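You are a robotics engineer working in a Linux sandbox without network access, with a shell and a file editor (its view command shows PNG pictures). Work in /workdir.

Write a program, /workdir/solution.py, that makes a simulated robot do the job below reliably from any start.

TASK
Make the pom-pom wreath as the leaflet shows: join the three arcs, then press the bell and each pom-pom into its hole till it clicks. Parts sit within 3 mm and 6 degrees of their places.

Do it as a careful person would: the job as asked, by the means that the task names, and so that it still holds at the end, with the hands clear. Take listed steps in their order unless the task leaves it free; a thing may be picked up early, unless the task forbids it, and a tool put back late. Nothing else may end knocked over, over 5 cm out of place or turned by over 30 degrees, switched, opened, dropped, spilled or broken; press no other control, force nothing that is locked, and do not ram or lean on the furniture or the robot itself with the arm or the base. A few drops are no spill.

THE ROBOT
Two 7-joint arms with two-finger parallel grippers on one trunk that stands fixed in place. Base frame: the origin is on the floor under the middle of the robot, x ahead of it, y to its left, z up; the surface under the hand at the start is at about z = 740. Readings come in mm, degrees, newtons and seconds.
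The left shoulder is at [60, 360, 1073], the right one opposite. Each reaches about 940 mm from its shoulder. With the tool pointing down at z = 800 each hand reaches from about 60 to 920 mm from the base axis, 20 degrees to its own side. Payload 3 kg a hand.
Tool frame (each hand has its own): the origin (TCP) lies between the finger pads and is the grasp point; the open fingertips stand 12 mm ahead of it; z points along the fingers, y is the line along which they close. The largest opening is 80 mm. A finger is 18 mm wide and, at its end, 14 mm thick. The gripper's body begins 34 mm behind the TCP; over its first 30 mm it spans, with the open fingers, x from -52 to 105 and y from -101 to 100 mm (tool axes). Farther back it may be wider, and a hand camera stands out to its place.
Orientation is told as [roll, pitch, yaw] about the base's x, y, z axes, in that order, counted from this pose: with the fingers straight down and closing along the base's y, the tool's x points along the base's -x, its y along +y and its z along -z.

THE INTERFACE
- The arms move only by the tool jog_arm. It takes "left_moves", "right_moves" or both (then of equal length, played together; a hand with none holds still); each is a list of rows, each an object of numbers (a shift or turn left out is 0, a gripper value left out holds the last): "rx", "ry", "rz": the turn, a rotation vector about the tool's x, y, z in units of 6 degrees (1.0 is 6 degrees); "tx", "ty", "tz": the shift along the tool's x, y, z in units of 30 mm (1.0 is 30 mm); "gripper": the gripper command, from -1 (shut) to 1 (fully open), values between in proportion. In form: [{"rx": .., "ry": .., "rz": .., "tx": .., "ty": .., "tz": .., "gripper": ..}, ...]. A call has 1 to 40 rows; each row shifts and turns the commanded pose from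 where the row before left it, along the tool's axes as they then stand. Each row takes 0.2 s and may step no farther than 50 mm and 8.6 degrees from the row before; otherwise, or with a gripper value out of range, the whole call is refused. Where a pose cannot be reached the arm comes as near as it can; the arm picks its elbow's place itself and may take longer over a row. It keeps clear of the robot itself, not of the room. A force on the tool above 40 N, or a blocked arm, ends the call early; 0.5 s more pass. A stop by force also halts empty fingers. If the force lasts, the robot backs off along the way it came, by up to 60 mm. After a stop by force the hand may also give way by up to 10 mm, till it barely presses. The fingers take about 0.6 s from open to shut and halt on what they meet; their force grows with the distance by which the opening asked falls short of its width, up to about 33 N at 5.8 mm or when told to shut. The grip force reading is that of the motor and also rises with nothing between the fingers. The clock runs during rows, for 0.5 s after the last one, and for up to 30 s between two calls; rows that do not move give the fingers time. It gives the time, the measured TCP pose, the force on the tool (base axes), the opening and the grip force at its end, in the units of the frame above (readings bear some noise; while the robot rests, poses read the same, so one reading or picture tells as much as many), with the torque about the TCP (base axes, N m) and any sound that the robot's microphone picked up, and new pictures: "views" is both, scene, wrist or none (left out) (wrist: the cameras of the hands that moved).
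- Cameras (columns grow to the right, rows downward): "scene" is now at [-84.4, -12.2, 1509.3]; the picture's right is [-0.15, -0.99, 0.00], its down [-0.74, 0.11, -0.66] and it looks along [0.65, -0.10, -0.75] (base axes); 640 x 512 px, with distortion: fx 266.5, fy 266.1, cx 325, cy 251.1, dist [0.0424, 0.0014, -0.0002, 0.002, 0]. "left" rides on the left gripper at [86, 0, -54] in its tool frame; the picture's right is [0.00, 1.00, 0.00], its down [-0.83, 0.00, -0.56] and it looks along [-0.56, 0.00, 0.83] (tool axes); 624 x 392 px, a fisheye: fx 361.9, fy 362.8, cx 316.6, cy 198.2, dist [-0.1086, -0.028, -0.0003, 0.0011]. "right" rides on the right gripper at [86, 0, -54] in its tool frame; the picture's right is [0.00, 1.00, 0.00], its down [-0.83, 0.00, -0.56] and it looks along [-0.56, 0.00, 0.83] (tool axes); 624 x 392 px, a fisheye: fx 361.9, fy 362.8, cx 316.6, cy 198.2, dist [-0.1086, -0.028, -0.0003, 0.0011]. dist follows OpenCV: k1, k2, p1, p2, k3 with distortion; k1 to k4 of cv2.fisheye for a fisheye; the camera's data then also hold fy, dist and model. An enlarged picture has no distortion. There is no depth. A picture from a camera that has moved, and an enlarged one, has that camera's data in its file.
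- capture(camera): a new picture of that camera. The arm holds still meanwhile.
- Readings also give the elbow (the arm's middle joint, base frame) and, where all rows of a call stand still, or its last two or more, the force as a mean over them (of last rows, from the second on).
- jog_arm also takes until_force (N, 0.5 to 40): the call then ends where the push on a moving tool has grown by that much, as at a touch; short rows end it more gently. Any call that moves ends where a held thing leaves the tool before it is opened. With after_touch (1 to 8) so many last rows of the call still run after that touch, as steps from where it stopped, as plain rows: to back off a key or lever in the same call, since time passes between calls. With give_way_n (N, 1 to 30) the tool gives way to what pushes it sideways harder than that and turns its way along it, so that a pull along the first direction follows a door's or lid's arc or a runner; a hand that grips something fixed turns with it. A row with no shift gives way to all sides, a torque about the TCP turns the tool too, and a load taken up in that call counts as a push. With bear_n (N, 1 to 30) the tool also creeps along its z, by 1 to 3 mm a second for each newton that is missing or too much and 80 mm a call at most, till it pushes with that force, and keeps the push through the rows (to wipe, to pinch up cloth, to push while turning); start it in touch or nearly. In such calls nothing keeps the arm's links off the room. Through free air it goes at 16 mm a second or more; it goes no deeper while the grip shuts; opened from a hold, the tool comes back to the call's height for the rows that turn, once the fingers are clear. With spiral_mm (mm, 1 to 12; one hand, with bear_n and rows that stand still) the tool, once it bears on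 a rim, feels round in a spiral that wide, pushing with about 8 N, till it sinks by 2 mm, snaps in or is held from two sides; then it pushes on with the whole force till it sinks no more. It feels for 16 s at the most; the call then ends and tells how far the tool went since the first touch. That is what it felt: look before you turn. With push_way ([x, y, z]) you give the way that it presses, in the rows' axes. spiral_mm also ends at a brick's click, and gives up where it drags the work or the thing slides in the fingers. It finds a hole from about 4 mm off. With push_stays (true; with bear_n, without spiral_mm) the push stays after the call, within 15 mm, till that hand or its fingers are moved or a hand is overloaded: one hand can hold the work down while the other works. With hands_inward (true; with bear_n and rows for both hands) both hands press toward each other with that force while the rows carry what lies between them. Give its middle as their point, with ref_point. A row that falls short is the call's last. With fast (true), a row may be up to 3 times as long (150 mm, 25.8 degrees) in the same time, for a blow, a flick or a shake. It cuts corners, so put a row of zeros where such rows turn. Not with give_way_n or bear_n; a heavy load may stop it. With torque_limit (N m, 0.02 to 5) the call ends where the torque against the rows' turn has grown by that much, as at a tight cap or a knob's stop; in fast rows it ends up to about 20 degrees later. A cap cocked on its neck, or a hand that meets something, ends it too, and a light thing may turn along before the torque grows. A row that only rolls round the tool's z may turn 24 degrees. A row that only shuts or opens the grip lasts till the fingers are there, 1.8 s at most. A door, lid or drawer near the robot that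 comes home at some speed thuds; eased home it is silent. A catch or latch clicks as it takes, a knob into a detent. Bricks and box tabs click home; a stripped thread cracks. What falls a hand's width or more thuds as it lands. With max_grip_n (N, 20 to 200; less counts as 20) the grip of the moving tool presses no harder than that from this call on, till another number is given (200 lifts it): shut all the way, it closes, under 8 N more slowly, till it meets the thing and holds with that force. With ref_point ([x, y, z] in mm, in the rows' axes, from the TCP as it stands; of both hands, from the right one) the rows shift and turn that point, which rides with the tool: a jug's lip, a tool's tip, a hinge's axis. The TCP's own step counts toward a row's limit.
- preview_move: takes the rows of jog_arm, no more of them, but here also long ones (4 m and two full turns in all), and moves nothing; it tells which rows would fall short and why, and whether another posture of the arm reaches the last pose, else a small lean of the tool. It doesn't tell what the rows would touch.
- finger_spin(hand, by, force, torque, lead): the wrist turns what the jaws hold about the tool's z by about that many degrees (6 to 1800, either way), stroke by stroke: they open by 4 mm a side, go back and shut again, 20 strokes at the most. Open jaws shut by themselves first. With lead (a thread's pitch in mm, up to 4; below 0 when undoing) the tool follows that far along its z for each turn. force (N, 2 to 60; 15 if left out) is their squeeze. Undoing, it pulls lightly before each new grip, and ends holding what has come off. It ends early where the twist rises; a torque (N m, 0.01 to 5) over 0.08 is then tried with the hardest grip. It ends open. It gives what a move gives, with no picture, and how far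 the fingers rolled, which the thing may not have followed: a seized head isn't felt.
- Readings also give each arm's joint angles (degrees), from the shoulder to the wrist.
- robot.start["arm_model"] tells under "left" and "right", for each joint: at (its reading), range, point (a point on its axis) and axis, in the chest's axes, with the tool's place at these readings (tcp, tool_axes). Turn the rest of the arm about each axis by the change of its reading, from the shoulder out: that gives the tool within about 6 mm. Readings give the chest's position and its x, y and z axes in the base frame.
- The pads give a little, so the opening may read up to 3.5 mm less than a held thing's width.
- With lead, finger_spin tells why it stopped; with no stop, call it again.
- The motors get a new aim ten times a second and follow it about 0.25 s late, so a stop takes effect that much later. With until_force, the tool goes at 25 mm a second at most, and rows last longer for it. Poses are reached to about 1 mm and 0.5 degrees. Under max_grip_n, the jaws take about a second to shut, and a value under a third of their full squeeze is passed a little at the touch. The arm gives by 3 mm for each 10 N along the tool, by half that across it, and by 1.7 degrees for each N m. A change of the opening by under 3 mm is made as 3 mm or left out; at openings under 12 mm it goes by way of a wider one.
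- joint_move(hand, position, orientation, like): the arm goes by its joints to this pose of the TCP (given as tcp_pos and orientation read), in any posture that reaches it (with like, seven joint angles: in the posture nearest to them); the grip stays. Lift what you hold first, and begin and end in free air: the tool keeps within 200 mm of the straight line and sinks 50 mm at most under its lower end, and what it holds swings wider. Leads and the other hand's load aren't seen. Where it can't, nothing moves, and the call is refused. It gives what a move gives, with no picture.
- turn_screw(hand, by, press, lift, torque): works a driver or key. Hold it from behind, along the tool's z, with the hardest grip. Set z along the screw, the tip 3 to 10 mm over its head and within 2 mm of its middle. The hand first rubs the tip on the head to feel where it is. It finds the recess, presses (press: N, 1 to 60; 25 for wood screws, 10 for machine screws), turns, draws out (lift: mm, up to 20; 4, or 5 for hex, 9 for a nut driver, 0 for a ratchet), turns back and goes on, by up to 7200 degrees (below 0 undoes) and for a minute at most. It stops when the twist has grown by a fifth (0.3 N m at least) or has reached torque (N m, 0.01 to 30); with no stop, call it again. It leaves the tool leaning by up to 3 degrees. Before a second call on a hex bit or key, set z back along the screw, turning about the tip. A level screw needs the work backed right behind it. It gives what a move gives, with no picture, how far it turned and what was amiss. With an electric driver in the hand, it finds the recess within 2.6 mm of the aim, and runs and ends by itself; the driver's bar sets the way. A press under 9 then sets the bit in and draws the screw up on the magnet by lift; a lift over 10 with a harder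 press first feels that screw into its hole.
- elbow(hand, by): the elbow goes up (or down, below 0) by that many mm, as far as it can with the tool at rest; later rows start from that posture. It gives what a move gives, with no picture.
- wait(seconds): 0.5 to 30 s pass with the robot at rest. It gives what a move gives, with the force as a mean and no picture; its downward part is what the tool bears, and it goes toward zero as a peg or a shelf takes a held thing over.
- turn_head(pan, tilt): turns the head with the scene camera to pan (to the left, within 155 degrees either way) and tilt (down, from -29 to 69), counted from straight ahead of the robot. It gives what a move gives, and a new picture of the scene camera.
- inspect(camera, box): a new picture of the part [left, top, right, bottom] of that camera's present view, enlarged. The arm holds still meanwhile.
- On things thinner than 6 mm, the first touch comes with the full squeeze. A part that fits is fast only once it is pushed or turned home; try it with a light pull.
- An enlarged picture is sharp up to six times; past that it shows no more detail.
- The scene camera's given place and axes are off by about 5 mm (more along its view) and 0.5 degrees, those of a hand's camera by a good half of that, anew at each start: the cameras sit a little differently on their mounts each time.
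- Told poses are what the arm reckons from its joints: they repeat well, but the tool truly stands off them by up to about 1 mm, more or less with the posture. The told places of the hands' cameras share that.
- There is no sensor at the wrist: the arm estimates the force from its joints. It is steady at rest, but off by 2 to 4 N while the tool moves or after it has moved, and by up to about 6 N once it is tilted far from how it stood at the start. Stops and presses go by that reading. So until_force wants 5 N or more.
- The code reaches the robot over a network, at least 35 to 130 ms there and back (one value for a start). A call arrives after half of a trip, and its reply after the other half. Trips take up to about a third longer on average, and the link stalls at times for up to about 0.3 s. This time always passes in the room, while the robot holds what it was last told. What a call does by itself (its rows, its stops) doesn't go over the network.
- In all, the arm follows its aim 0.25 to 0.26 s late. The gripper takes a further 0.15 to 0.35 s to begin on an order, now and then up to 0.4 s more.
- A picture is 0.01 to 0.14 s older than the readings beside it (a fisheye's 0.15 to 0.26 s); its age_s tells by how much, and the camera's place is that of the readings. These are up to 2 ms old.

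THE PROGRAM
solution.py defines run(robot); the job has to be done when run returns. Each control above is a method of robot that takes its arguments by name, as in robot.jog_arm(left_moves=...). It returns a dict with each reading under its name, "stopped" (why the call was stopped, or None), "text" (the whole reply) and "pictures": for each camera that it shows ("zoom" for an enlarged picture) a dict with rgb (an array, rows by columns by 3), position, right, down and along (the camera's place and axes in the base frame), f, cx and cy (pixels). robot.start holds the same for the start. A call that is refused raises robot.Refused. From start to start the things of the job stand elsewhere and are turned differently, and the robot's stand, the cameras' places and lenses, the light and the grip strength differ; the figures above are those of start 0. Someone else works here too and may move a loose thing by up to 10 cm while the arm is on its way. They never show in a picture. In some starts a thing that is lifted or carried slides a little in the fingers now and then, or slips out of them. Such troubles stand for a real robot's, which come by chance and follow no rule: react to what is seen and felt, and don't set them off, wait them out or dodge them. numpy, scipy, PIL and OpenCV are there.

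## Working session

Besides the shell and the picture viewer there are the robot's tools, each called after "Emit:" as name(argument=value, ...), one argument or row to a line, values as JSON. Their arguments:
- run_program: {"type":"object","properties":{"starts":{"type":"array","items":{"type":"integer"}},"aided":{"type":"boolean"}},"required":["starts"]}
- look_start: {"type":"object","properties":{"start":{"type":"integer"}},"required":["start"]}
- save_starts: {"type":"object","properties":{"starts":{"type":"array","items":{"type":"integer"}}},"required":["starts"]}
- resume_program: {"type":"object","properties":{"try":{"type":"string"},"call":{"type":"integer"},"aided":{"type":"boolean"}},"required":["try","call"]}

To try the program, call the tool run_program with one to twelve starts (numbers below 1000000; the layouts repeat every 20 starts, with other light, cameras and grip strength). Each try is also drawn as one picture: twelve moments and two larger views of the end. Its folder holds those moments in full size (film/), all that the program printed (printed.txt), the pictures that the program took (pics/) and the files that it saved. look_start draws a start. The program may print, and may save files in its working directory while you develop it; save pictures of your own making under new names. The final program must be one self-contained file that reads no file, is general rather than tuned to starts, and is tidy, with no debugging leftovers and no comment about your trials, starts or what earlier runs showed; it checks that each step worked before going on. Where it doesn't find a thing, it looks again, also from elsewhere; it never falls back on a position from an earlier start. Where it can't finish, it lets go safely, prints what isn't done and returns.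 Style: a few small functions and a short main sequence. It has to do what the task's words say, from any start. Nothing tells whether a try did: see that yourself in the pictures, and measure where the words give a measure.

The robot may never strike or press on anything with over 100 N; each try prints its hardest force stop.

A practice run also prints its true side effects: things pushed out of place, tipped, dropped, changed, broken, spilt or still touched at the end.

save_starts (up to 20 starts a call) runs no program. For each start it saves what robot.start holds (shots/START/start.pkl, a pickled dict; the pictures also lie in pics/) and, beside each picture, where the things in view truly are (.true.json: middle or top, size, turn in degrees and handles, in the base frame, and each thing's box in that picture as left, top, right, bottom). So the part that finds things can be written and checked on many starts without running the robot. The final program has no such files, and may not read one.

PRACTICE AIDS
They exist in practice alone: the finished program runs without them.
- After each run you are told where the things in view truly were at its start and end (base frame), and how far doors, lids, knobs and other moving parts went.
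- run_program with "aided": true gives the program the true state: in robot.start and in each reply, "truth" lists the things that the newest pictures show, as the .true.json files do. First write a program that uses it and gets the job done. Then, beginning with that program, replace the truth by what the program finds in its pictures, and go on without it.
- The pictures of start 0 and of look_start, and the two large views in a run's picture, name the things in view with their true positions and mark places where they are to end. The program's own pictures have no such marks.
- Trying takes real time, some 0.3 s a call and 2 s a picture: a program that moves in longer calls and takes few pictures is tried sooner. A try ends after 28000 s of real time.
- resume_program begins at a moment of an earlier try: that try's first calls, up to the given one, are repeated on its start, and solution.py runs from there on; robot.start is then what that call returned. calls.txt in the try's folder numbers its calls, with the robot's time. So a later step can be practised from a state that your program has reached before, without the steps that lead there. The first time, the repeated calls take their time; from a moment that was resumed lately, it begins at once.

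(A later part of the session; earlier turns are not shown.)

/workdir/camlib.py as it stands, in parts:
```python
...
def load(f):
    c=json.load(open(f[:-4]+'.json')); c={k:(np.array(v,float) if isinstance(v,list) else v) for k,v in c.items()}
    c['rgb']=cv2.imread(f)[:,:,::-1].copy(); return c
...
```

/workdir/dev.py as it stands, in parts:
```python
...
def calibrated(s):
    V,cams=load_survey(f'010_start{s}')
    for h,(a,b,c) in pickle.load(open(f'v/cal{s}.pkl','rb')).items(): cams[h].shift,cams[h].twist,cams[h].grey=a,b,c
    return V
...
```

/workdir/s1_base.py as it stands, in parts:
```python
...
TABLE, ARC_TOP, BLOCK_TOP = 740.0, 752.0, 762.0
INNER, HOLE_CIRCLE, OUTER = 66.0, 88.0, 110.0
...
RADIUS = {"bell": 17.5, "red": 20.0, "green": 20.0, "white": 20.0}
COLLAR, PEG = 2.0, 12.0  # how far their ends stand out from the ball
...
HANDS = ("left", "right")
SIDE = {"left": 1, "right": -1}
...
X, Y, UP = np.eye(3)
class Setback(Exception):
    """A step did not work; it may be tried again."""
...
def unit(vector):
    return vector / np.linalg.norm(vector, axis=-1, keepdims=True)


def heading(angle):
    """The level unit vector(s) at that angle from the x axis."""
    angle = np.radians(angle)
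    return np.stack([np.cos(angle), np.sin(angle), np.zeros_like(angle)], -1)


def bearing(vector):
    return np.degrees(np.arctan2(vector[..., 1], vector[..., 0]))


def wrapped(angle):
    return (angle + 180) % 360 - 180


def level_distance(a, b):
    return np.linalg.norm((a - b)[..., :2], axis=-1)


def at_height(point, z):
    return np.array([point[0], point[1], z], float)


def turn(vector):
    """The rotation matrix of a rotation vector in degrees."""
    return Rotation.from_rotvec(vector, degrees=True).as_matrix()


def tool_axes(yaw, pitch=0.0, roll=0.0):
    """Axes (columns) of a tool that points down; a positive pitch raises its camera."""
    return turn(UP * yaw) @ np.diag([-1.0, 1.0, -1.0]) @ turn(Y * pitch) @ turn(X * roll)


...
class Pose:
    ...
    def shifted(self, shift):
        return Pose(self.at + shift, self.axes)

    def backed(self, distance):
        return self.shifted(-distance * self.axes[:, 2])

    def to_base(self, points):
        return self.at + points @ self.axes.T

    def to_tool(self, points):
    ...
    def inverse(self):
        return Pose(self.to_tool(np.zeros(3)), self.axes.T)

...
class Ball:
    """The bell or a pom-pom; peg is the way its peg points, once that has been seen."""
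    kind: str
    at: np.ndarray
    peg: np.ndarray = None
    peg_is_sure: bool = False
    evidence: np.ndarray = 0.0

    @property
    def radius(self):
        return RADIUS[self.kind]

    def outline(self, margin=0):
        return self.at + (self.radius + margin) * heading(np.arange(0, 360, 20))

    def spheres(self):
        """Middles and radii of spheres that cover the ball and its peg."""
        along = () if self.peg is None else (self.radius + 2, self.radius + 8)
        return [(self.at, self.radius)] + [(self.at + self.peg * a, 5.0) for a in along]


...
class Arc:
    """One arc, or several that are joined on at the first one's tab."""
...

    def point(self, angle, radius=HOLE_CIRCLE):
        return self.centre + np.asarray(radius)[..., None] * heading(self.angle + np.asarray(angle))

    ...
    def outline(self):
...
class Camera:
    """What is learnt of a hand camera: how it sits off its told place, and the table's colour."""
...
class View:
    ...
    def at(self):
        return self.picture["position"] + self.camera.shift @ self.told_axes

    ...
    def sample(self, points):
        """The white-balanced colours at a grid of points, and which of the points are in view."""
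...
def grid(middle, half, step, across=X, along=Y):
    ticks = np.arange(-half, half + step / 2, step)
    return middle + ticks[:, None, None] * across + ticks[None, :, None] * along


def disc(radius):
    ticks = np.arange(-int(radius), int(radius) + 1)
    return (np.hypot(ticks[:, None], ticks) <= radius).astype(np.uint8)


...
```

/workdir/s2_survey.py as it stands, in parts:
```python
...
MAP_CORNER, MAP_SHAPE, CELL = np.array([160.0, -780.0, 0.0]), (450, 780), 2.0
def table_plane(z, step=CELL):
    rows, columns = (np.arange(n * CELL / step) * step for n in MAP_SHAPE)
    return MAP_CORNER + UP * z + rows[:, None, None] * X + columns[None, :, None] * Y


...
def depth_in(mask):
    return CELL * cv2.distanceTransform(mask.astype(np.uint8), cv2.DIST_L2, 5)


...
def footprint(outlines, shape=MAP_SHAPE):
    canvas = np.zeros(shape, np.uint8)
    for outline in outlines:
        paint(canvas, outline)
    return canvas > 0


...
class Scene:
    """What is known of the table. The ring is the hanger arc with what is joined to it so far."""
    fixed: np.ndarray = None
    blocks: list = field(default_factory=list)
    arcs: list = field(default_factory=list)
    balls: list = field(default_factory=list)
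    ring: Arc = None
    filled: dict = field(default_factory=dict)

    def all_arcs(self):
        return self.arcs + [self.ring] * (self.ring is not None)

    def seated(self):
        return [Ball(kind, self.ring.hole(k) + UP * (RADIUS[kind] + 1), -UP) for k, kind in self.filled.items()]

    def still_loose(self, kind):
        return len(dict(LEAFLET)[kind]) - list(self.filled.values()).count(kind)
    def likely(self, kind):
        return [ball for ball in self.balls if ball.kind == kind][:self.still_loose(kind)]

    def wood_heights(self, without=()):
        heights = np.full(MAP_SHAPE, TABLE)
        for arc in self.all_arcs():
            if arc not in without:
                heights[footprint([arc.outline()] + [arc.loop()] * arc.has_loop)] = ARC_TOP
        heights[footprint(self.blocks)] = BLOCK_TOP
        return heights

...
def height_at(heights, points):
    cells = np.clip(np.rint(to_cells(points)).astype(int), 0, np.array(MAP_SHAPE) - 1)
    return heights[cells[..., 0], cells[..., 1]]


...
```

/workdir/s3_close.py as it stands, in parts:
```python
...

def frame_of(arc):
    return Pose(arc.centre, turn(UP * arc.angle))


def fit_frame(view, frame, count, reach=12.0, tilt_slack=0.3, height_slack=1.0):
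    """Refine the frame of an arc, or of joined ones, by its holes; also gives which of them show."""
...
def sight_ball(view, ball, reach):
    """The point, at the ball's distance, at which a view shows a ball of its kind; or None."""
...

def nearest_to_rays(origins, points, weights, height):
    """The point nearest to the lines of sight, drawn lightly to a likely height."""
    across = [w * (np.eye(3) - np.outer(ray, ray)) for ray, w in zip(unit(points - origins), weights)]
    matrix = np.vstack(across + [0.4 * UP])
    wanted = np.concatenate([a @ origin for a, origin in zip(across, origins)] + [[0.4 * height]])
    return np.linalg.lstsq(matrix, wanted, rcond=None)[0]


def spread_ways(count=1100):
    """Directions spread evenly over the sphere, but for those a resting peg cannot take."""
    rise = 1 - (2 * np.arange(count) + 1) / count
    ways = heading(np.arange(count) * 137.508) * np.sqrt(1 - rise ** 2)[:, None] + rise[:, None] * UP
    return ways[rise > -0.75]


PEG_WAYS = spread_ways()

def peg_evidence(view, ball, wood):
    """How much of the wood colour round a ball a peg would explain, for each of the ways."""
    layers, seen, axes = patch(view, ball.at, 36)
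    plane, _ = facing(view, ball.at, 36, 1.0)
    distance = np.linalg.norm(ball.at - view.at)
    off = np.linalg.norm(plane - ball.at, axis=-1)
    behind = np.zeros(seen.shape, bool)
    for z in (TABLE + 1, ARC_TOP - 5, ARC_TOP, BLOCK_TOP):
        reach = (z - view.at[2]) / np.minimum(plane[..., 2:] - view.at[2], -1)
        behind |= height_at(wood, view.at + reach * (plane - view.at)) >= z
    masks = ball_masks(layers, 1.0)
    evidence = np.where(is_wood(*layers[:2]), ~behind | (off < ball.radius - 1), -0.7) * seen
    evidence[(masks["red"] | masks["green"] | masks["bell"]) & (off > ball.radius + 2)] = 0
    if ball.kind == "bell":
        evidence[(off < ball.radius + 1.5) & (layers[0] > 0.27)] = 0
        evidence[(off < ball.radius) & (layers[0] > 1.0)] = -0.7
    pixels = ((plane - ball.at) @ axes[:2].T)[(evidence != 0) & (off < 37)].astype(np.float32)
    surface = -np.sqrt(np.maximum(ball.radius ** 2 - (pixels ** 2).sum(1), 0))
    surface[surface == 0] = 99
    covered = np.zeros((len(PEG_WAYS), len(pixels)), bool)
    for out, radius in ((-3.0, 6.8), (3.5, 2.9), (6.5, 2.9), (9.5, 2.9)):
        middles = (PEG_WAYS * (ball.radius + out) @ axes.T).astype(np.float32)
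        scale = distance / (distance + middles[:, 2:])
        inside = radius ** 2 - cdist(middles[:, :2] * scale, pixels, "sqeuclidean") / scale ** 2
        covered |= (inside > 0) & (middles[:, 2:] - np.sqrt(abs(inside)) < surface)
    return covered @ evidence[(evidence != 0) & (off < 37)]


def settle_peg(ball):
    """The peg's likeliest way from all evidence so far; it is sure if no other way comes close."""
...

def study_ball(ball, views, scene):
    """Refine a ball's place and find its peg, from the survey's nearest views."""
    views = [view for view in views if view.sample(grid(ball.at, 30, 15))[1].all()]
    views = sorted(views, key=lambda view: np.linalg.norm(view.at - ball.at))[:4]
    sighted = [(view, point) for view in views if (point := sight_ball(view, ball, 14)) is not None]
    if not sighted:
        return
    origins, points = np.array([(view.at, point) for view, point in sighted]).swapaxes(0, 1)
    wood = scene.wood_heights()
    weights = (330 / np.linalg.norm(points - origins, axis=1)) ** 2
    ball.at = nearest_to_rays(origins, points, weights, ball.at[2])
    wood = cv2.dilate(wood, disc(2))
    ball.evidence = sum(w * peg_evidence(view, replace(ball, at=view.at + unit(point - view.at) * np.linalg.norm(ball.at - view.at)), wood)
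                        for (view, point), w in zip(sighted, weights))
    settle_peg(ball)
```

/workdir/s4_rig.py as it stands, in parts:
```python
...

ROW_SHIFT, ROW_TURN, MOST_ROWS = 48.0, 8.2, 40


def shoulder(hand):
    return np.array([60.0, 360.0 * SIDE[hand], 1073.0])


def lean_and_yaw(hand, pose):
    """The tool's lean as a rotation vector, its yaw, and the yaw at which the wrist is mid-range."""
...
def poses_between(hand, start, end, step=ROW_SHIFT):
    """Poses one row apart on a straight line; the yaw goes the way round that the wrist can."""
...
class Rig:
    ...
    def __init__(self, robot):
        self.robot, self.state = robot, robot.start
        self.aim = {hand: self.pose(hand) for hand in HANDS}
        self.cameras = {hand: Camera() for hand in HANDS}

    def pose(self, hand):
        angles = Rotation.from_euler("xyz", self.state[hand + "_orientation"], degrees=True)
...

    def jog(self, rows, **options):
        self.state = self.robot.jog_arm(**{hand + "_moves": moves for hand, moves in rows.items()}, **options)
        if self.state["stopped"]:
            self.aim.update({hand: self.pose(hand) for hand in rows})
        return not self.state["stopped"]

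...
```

```bash
cd /workdir && cp -r s1_base.py s2_survey.py s3_close.py s4_rig.py /tmp/ && python3 - <<'E'
import re
s=open('s1_base.py').read()
s=s.replace('''    evidence: np.ndarray = 0.0

''','''    evidence: np.ndarray = 0.0
    sightings: list = field(default_factory=list)

''')
s=s.replace('''    def backed(self, distance):
        return self.shifted(-distance * self.axes[:, 2])
''','''    def backed(self, distance):
        return self.shifted(-distance * self.axes[:, 2])

    def angle_to(self, other):
        return np.degrees(Rotation.from_matrix(self.axes.T @ other.axes).magnitude())
''')
s=s.replace('''    def point(self, angle, radius=HOLE_CIRCLE):''','''    @property
    def frame(self):
        return Pose(self.centre, turn(UP * self.angle))

    def set_frame(self, frame):
        self.centre, self.angle = at_height(frame.at, ARC_TOP), float(bearing(frame.axes[:, 0]))

    def point(self, angle, radius=HOLE_CIRCLE):''')
open('s1_base.py','w').write(s)

s=open('s3_close.py').read()
s=s.replace('''def frame_of(arc):
    return Pose(arc.centre, turn(UP * arc.angle))


''','')
a=s.index('def nearest_to_rays'); b=s.index('def spread_ways')
s=s[:a]+'''def nearest_to_rays(sightings, height):
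    """The point nearest to the lines of sight, drawn lightly to a likely height."""
    rows, wanted = [0.4 * UP], [[0.4 * height]]
    for origin, point, weight in sightings:
        ray = unit(point - origin)
        rows.append(weight * (np.eye(3) - np.outer(ray, ray)))
        wanted.append(rows[-1] @ origin)
    return np.linalg.lstsq(np.vstack(rows), np.concatenate(wanted), rcond=None)[0]


'''+s[b:]
s=s.replace('''def peg_evidence(view, ball, wood):''','''def peg_evidence(view, ball, wood, ways=PEG_WAYS):''')
s=s.replace('''covered = np.zeros((len(PEG_WAYS), len(pixels)), bool)''','''covered = np.zeros((len(ways), len(pixels)), bool)''')
s=s.replace('''middles = (PEG_WAYS * (ball.radius + out)''','''middles = (ways * (ball.radius + out)''')
a=s.index('def study_ball')
s=s[:a]+'''def observe(ball, view, scene, reach):
    """Add a view to what is known of a ball's place and its peg; tells whether it shows the ball."""
    point = sight_ball(view, ball, reach)
    if point is None:
        return False
    if np.linalg.norm(point - ball.at) > 6:
        ball.sightings, ball.evidence = [], 0.0
    wood = scene.wood_heights()
    weight = (330 / np.linalg.norm(point - view.at)) ** 2
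    ball.sightings.append((view.at, point, weight))
    ball.at = nearest_to_rays(ball.sightings, height_at(wood, point) + ball.radius)
    seen = replace(ball, at=view.at + unit(point - view.at) * np.linalg.norm(ball.at - view.at))
    ball.evidence = ball.evidence + weight * peg_evidence(view, seen, cv2.dilate(wood, disc(2)))
    settle_peg(ball)
    return True


def study_ball(ball, views, scene):
    """Refine a ball's place and find its peg, from the survey's nearest views."""
    views = [view for view in views if view.sample(grid(ball.at, 30, 15))[1].all()]
    for view in sorted(views, key=lambda view: np.linalg.norm(view.at - ball.at))[:4]:
        observe(ball, view, scene, 14)


def find_tip(view, ball):
    """The way that the peg of a held ball points, seen against the bare table; or None."""
    ball = replace(ball, at=point if (point := sight_ball(view, ball, 8)) is not None else ball.at)
    across = unit(np.cross(ball.peg, view.at - ball.at))
    ways = unit(grid(ball.peg, 0.5, 0.02, across, np.cross(across, ball.peg))).reshape(-1, 3)
    evidence = peg_evidence(view, ball, np.full(MAP_SHAPE, TABLE), ways)
    if evidence.max() < 6:
        return None
    return replace(ball, peg=unit(ways[evidence > 0.93 * evidence.max()].mean(0)))
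'''
open('s3_close.py','w').write(s)

s=open('s2_survey.py').read()
s=s.replace('''    ring: Arc = None
''','''    ring: Arc = None
    site: Arc = None
''')
open('s2_survey.py','w').write(s)

s=open('s4_rig.py').read()
s=s.replace('''        self.cameras = {hand: Camera() for hand in HANDS}
''','''        self.cameras = {hand: Camera() for hand in HANDS}
        self.load = dict.fromkeys(HANDS)
''')
s=s.replace('''    def jog(self, rows''','''    def heard(self, sound):
        return any(line.startswith("heard") and sound in line for line in self.state["text"].splitlines())

    def jog(self, rows''')
open('s4_rig.py','w').write(s)
E
grep -h -i "heard" runs/*/printed.txt | cut -c1-300 | head -5
cat > s5_plan.py <<'E'


# ---------------------------------------------------------------- planning

MARGINS = np.array([0, 2, 4, 6, 8, 11])
RING_ROOM = 150.0  # kept free of loose things round the ring's middle


def lattice(step, *spans):
    ticks = [np.linspace(low, high, int(np.ceil((high - low) / step)) + 1) for low, high in spans]
    return np.stack(np.meshgrid(*ticks), -1).reshape(-1, 3)


# Points of the hand in its tool frame: the body, its rear, the camera and the wrist.
BODY = np.vstack([lattice(10, (-20, 20), (-101, 101), (-34, -34)), lattice(32, (-32, 32), (-101, 101), (-108, -50)),
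                  lattice(12, (-52, -30), (-16, 16), (-45, -45)), lattice(12, (75, 111), (-13, 13), (-48, -48)),
                  lattice(40, (-52, 111), (-16, 16), (-82, -82)), 90 * heading(np.arange(0, 360, 20)) - 110 * UP])


def hand_points(opening):
    """The hand, with all the space that its fingers sweep as they shut."""
    half = opening / 2
    return np.vstack([BODY, lattice(5, (-9, 9), (-half - 14, half + 14), (12, 12)),
                      lattice(10, (-10, 10), (-half - 19, half + 19), (-12, -12)),
                      lattice(10, (-10, 10), (-half - 26, half + 26), (-22, -22))])


class Room:
    """Tells how near the hand comes to the things on the table."""

    def __init__(self, scene, without=()):
        heights = scene.heights(without)
        raised = np.where(heights > TABLE, heights, 0).astype(np.float32)
        self.roofs = np.array([cv2.dilate(raised, disc(m / CELL)) + 0.7 * m for m in MARGINS[1:]])

    def margin(self, poses, points):
        points = np.vstack([pose.to_base(points) for pose in poses])
        if points[:, 2].min() < TABLE + 1.5:
            return 0
        return MARGINS[(height_at(self.roofs, points) < points[:, 2]).all(1).sum()]


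def strain(hand, pose):
    """How awkward a pose is for an arm; infinite where it is out of reach."""
    reach = level_distance(pose.backed(200).at, shoulder(hand))
    _, yaw, easiest = lean_and_yaw(hand, pose)
    if not 330 < reach < 775 or abs(yaw - easiest) > 160 or pose.at[1] * SIDE[hand] < -200:
        return np.inf
    return ((reach - 520) / 170) ** 2 + ((yaw - easiest) / 110) ** 2


@dataclass
class Plan:
    """Poses that one hand is to take, with its fingers at that opening."""
    cost: float
    poses: list
    opening: float
    hand: str = None


def choose(room, plans, hands=HANDS):
    """The best of the plans that a hand can follow with room to spare, or None."""
    rated = [replace(plan, hand=hand, cost=plan.cost + sum(strain(hand, pose) for pose in plan.poses))
             for plan in plans for hand in hands]
    best = None
    for plan in sorted(rated, key=lambda plan: plan.cost):
        if plan.cost - MARGINS[-1] >= (best.cost if best else np.inf):
            break
        margin = room.margin([pose.backed(d) for pose in plan.poses for d in (0, 15, 40, 80)], hand_points(plan.opening))
        if margin and (best is None or plan.cost - margin < best.cost):
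            best = replace(plan, cost=plan.cost - margin)
    return best


def peg_pinches(ball):
    """The fingers stand across the peg, just clear of its collar, with the camera at the peg's end."""
    rise = np.degrees(np.arcsin(ball.peg[2]))
    if ball.peg_is_sure and -13 < rise < 40:
        axes = tool_axes(bearing(ball.peg) + 180, rise if rise > 13 else 0)
        pose = Pose(ball.at + axes[:, 0] * (ball.radius + PEG + 1.5), axes).backed(2)
        yield from (Plan(cost, [pose], opening) for cost, opening in ((0, 24), (2, 16)))


def ball_grips(ball):
    """Grips across the ball that keep off the peg; best those that leave it easy to lay level."""
    peg = ball.peg if ball.peg_is_sure else np.zeros(3)
    for yaw, pitch, roll, back in product(range(0, 360, 15), (0, 12, -12, 25, -25), (0, 15, -15), (1, 7)):
        axes = tool_axes(yaw, pitch, roll)
        forward, across, down = peg @ axes
        if abs(across) < 0.72:
            levelling = np.degrees(np.arctan2(down, abs(forward))) * np.sign(forward)
            cost = 5 * abs(across) + (abs(pitch) + 2 * abs(roll)) / 10 + back / 6 + max(-levelling - 15, levelling - 40, 0) / 5
            yield Plan(cost, [Pose(ball.at, axes).backed(back)], 2 * ball.radius + 11)


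def ball_releases(held, spot):
    """Ways to put a ball, given in the tool frame, down with its peg as level as may be."""
    for yaw, pitch in product(range(0, 360, 30), range(-20, 41, 5)):
        axes = tool_axes(yaw, pitch)
        rise = np.degrees(np.arcsin((axes @ held.peg)[2])) if held.peg_is_sure else 0
        pose = Pose(at_height(spot, TABLE + held.radius + 0.5) - axes @ held.at, axes)
        yield Plan(abs(rise) / 2 + abs(pitch) / 20, [pose], 2 * held.radius + 14)


def ball_views(ball):
    """Poses to look at a ball from; best those from a side that it has not been seen from."""
    seen_from = [unit(origin - point) for origin, point, weight in ball.sightings if weight > 2]
    for yaw, pitch in product(range(0, 360, 30), (-10, 10, 25)):
        pose = Pose(ball.at, tool_axes(yaw, pitch)).backed(90)
        side = unit(pose.to_base(CAMERA_AT) - ball.at)
        yield Plan(12 * max([side @ other for other in seen_from], default=0) + pitch / 15, [pose], 50)


def arc_grips(arc, goals, senses=(1, -1)):
    """Grips across an arc, each with the pose that puts it at one of the goals."""
    for along, sense, (opening, shift) in product(range(-42, 43, 7), senses, ((62, 0), (52, 0), (62, -6), (62, 6))):
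        grip = Pose(at_height(arc.point(along, HOLE_CIRCLE + shift), TABLE + 14), tool_axes(arc.angle + along + 90 * sense))
        for goal in goals:
            release = goal.frame @ arc.frame.inverse() @ grip
            yield Plan(abs(along) / 7 + (62 - opening) / 4 + abs(shift) / 2, [grip, release], opening)


def free_spot(scene, thing, hand, near, room_wanted):
    """A place on the bare table, off the ring's site, that is handy for that hand."""
    points = table_plane(TABLE)
    free = depth_in((scene.heights([thing]) <= TABLE) & (level_distance(points, scene.site.centre) > RING_ROOM))
    reach = level_distance(points, shoulder(hand))
    cost = ((reach - 500) / 90) ** 2 + level_distance(points, near) / 150 + np.maximum(room_wanted - free, 0) / 3
    cost[(points[..., 1] * SIDE[hand] < -100) | (abs(points[..., 1]) > 520) | (free < room_wanted / 2)] = np.inf
    if np.isinf(cost.min()):
        raise Setback("there is no free place on the table")
    return points[np.unravel_index(cost.argmin(), MAP_SHAPE)]


def gap_to(arc, points):
    """About how far the nearest of the points lies outside an arc."""
    angles = np.clip(wrapped(bearing(points - arc.centre) - arc.angle), -55, 60)
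    return level_distance(points, arc.point(angles)).min() - (OUTER - INNER) / 2


def choose_site(scene, hanger):
    """Where to build the ring: in easy reach of both hands, and with little to clear away."""
    clearance = depth_in((scene.fixed <= TABLE) & ~footprint(scene.blocks))

    def cost(site):
        reach = max(level_distance(site.centre, shoulder(hand)) for hand in HANDS)
        balls = sum(level_distance(ball.at, site.centre) < RING_ROOM + 20 for ball in scene.balls)
        plain = [arc.outline() for arc in scene.arcs if arc is not hanger]
        arcs = sum(gap_to(site, outline) < 30 for outline in plain)
        arcs += all(gap_to(Arc(site.centre, site.angle + 120), outline) < 30 for outline in plain)
        crowding = max(RING_ROOM + 10 - height_at(clearance, site.centre), 0)
        return (max(reach - 540, 0) / 50) ** 2 + balls + 4 * arcs + crowding / 3 + abs(wrapped(site.angle - 30)) / 200

    sites = [Arc(np.array([x, y, ARC_TOP]), angle, has_loop=True)
             for x, y, angle in product(range(410, 620, 20), range(-100, 101, 20), range(30, 360, 60))]
    stay = replace(hanger)
    return min(sites + [stay] * bool(hanger.centre[0] > 400), key=lambda site: cost(site) - 3 * (site is stay))


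def route(room, hand, start, goal, points):
    """Up, across at the lowest height that leaves room, and down."""
    for z in (860, 900, 950, 1000, 1050):
        rise, fall = (Pose(at_height(pose.at, max(z, pose.at[2])), pose.axes) for pose in (start, goal))
        if room.margin(poses_between(hand, rise, fall, 25), points) == MARGINS[-1]:
            break
    return [pose for pose in (rise, fall) if pose.at[2] > (start if pose is rise else goal).at[2] + 1] + [goal]
E
python3 - <<'E'
s=open('/workdir/s2_survey.py').read()
s=s.replace('return heights[cells[..., 0], cells[..., 1]]','return heights[..., cells[..., 0], cells[..., 1]]')
open('/workdir/s2_survey.py','w').write(s)
s=open('/workdir/s4_rig.py').read()
s=s.replace('''ROW_SHIFT, ROW_TURN, MOST_ROWS = 48.0, 8.2, 40
''','''ROW_SHIFT, ROW_TURN, MOST_ROWS = 48.0, 8.2, 40
CAMERA_AT = np.array([86.0, 0.0, -54.0])
''')
open('/workdir/s4_rig.py','w').write(s)
E
cat > t12.py <<'E'
# offline planner test on the survey data
from dev import *
import os
for s in map(int,sys.argv[1:]):
    sc=pickle.load(open(f'v/scene{s}.pkl','rb')); V=calibrated(s); t=time.time()
    sc.balls=[Ball(b.kind,b.at) for b in sc.balls]
    for b in sc.balls: study_ball(b,V,sc)
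    t1=time.time()-t; out=[]
    for k in RADIUS:
        for b in sc.likely(k):
            room=Room(sc,[b]); p=choose(room,peg_pinches(b)) if b.peg is not None else None; g=choose(room,ball_grips(b))
            out.append(k[0]+('?' if not b.peg_is_sure else '')+(':P%s%.0f'%(p.hand[0],p.cost) if p else ':')+('G%s%.0f'%(g.hand[0],g.cost) if g else 'NONE'))
    h=[a for a in sc.arcs if a.has_loop] or sc.arcs; t=time.time(); site=choose_site(sc,h[0]); t2=time.time()-t
    print(s,'%.1f %.1f'%(t1,t2),' '.join(out)); out=[]
    for i,a in enumerate([h[0]]+[a for a in sc.arcs if a is not h[0]]):
        near=[b for b in sc.balls if gap_to(a,b.at[None])<b.radius+3]
        g=choose(Room(sc,[a]+near+[b for b in sc.balls if level_distance(b.at,site.centre)<170]),arc_grips(a,[Arc(site.centre,site.angle+120*i)],(1,-1) if i==0 else (1,)))
        out.append((len(near),g and (g.hand,round(float(g.cost),1),g.opening,int(wrapped(bearing(g.poses[0].at-a.centre)-a.angle)))))
    print('    site',site.centre[:2],site.angle,out)
E
python3 t12.py 20 21 22 23 24 25 26 27 28 29
```

```text
step wall 1.5 t 43.2 right [445.1, 13.1, 773.1] [-0.2, 0.0, 90.2] F [0.2, 0.5, 7.7] w 39.2 33.0  ['heard: snap']
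20 7.8 0.2 b?:Gr-9 r:Gr-2 r?:Gl2 g:Pr-2Gr-4 g:Pr-10Gr-10 g:Pr-9Gr-4 w:Pr-10Gl-10 w:Gr-5 w:Pl-10Gl-8 w:Pr-10Gr-8 w:Gr-8 w?:Gl-6
    site [430. -40.] 270 [(0, ('right', -2.6, 52, 0)), (0, ('right', -10.0, 62, 0)), (1, None)]
21 6.8 0.2 b:Pr-10Gr-8 r:Pr-8Gr-9 r:NONE g:Gr-10 g:Pr-11Gr-11 g:Gr-5 w:Pr-10Gr-10 w?:Gr-10 w:Gl-11 w:Gl-7 w:Pr-9Gr-11 w:Pl-10Gr-10
    site [410. -80.] 270 [(1, ('right', -5.5, 62, 28)), (0, ('right', -9.4, 62, 0)), (1, ('right', -6.1, 62, -21))]
22 6.2 0.2 b:Pr-1Gr-8 r:Gl-9 r:Pr-10Gr-10 g:Gr-10 g:Gr-5 g:Gl-10 w:Gl2 w:Gl-0 w:Gr-10 w?:Gr-4 w:Gr-6 w:Pl-9Gl-10
    site [410.   0.] 30 [(0, ('left', -8.2, 62, 7)), (1, ('right', -8.9, 62, 0)), (1, ('left', -5.9, 62, 0))]
23 7.3 0.2 b?:Gr-1 r:Pl-8Gl-9 r:Pr-10Gr-8 g:Gr-3 g:Gl-10 g:Pl-11Gl-10 w:Pr-11Gr-10 w:Pr-11Gl-10 w:Pr-8Gr-10 w:Gl-8 w:Pr-8Gr-10 w:Gr-8
    site [ 410. -100.] 270 [(0, ('right', -8.4, 62, 0)), (0, ('right', -10.4, 62, 0)), (1, ('right', -4.3, 62, 7))]
24 7.0 0.1 b:Gr1 r:Gl-2 r:Gr-8 g:Gr-9 g:Gl-3 g:Pr-11Gr-1 w:Pr-10Gr-10 w:Gr-6 w:Pr-9Gr-7 w:Gr-5 w:Pl-11Gr-10 w:Pl-11Gl-10
    site [410. -40.] 150 [(1, ('right', -8.7, 62, 0)), (1, ('right', -6.0, 62, -21)), (2, ('right', -9.6, 62, 0))]
25 6.4 0.2 b:Gr0 r:Pl-11Gl-8 r:Gr-5 g?:Gr-10 g:Pr-10Gl-5 g:Gl4 w:Pr-10Gr-10 w:Pl-10Gl-8 w?:Gr-8 w:Gr-7 w:Gl-10 w?:Gl-4
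    site [ 410. -100.] 150 [(0, ('right', -8.1, 62, 0)), (0, ('right', -7.4, 62, 21)), (0, ('right', -9.6, 62, 0))]
26 7.0 0.2 b?:Gr-3 r:Gr-4 r:Pl-10Gl-7 g:Pl-4Gl-9 g:Pr-10Gr-10 g:Pl-10Gr-11 w:Pr-10Gr-10 w:Pl-10Gl-10 w:Pr-7Gr-8 w:Pl-10Gl-9 w:Gl-3 w:Gr-6
    site [410. -40.] 30 [(0, ('right', -10.1, 62, 0)), (0, ('right', -6.4, 52, 0)), (1, ('left', -4.7, 62, 28))]
27 6.8 0.2 b:Pr-9Gr-9 r:Pr-10Gr-10 r:Gl-8 g:Pl-9Gl-10 g:Gr-8 g:Pl-10Gl-6 w:Pr-10Gr-10 w:Gl2 w:Gr-6 w:Pr-9Gr-7 w:Pl-11Gl-6 w:Gl6
    site [410.  20.] 150 [(2, ('left', 6.5, 62, -42)), (0, ('left', -10.1, 62, 0)), (1, ('right', -5.8, 62, -28))]
28 6.3 0.2 b:Gr-9 r:Gl4 r:Pl-9Gl-9 g:Gl-9 g:Pr-1Gr-7 g?:Gl-11 w:Pl-10Gl-3 w:Pr-10Gl-6 w?:Gl-11 w?:Gr-11 w:Pl-11Gl-10 w:Gr-10
    site [410.  80.] 30 [(0, ('left', -10.1, 62, 0)), (1, ('left', -3.0, 62, 35)), (3, ('left', -9.1, 62, 0))]
29 6.5 0.2 b:Gr-8 r:Gr-8 r:Pl-10Gr-10 g:Gr-1 g:Gl-3 g:Gl-6 w:Gr-6 w?:Gl-3 w:Gl-2 w:Pl-10Gl-2 w:Pr-4Gr-9 w:Gr-2
    site [410. -20.] 330 [(1, ('right', -9.4, 62, 0)), (2, ('left', -8.4, 62, 7)), (1, ('left', -8.3, 62, 0))]
```

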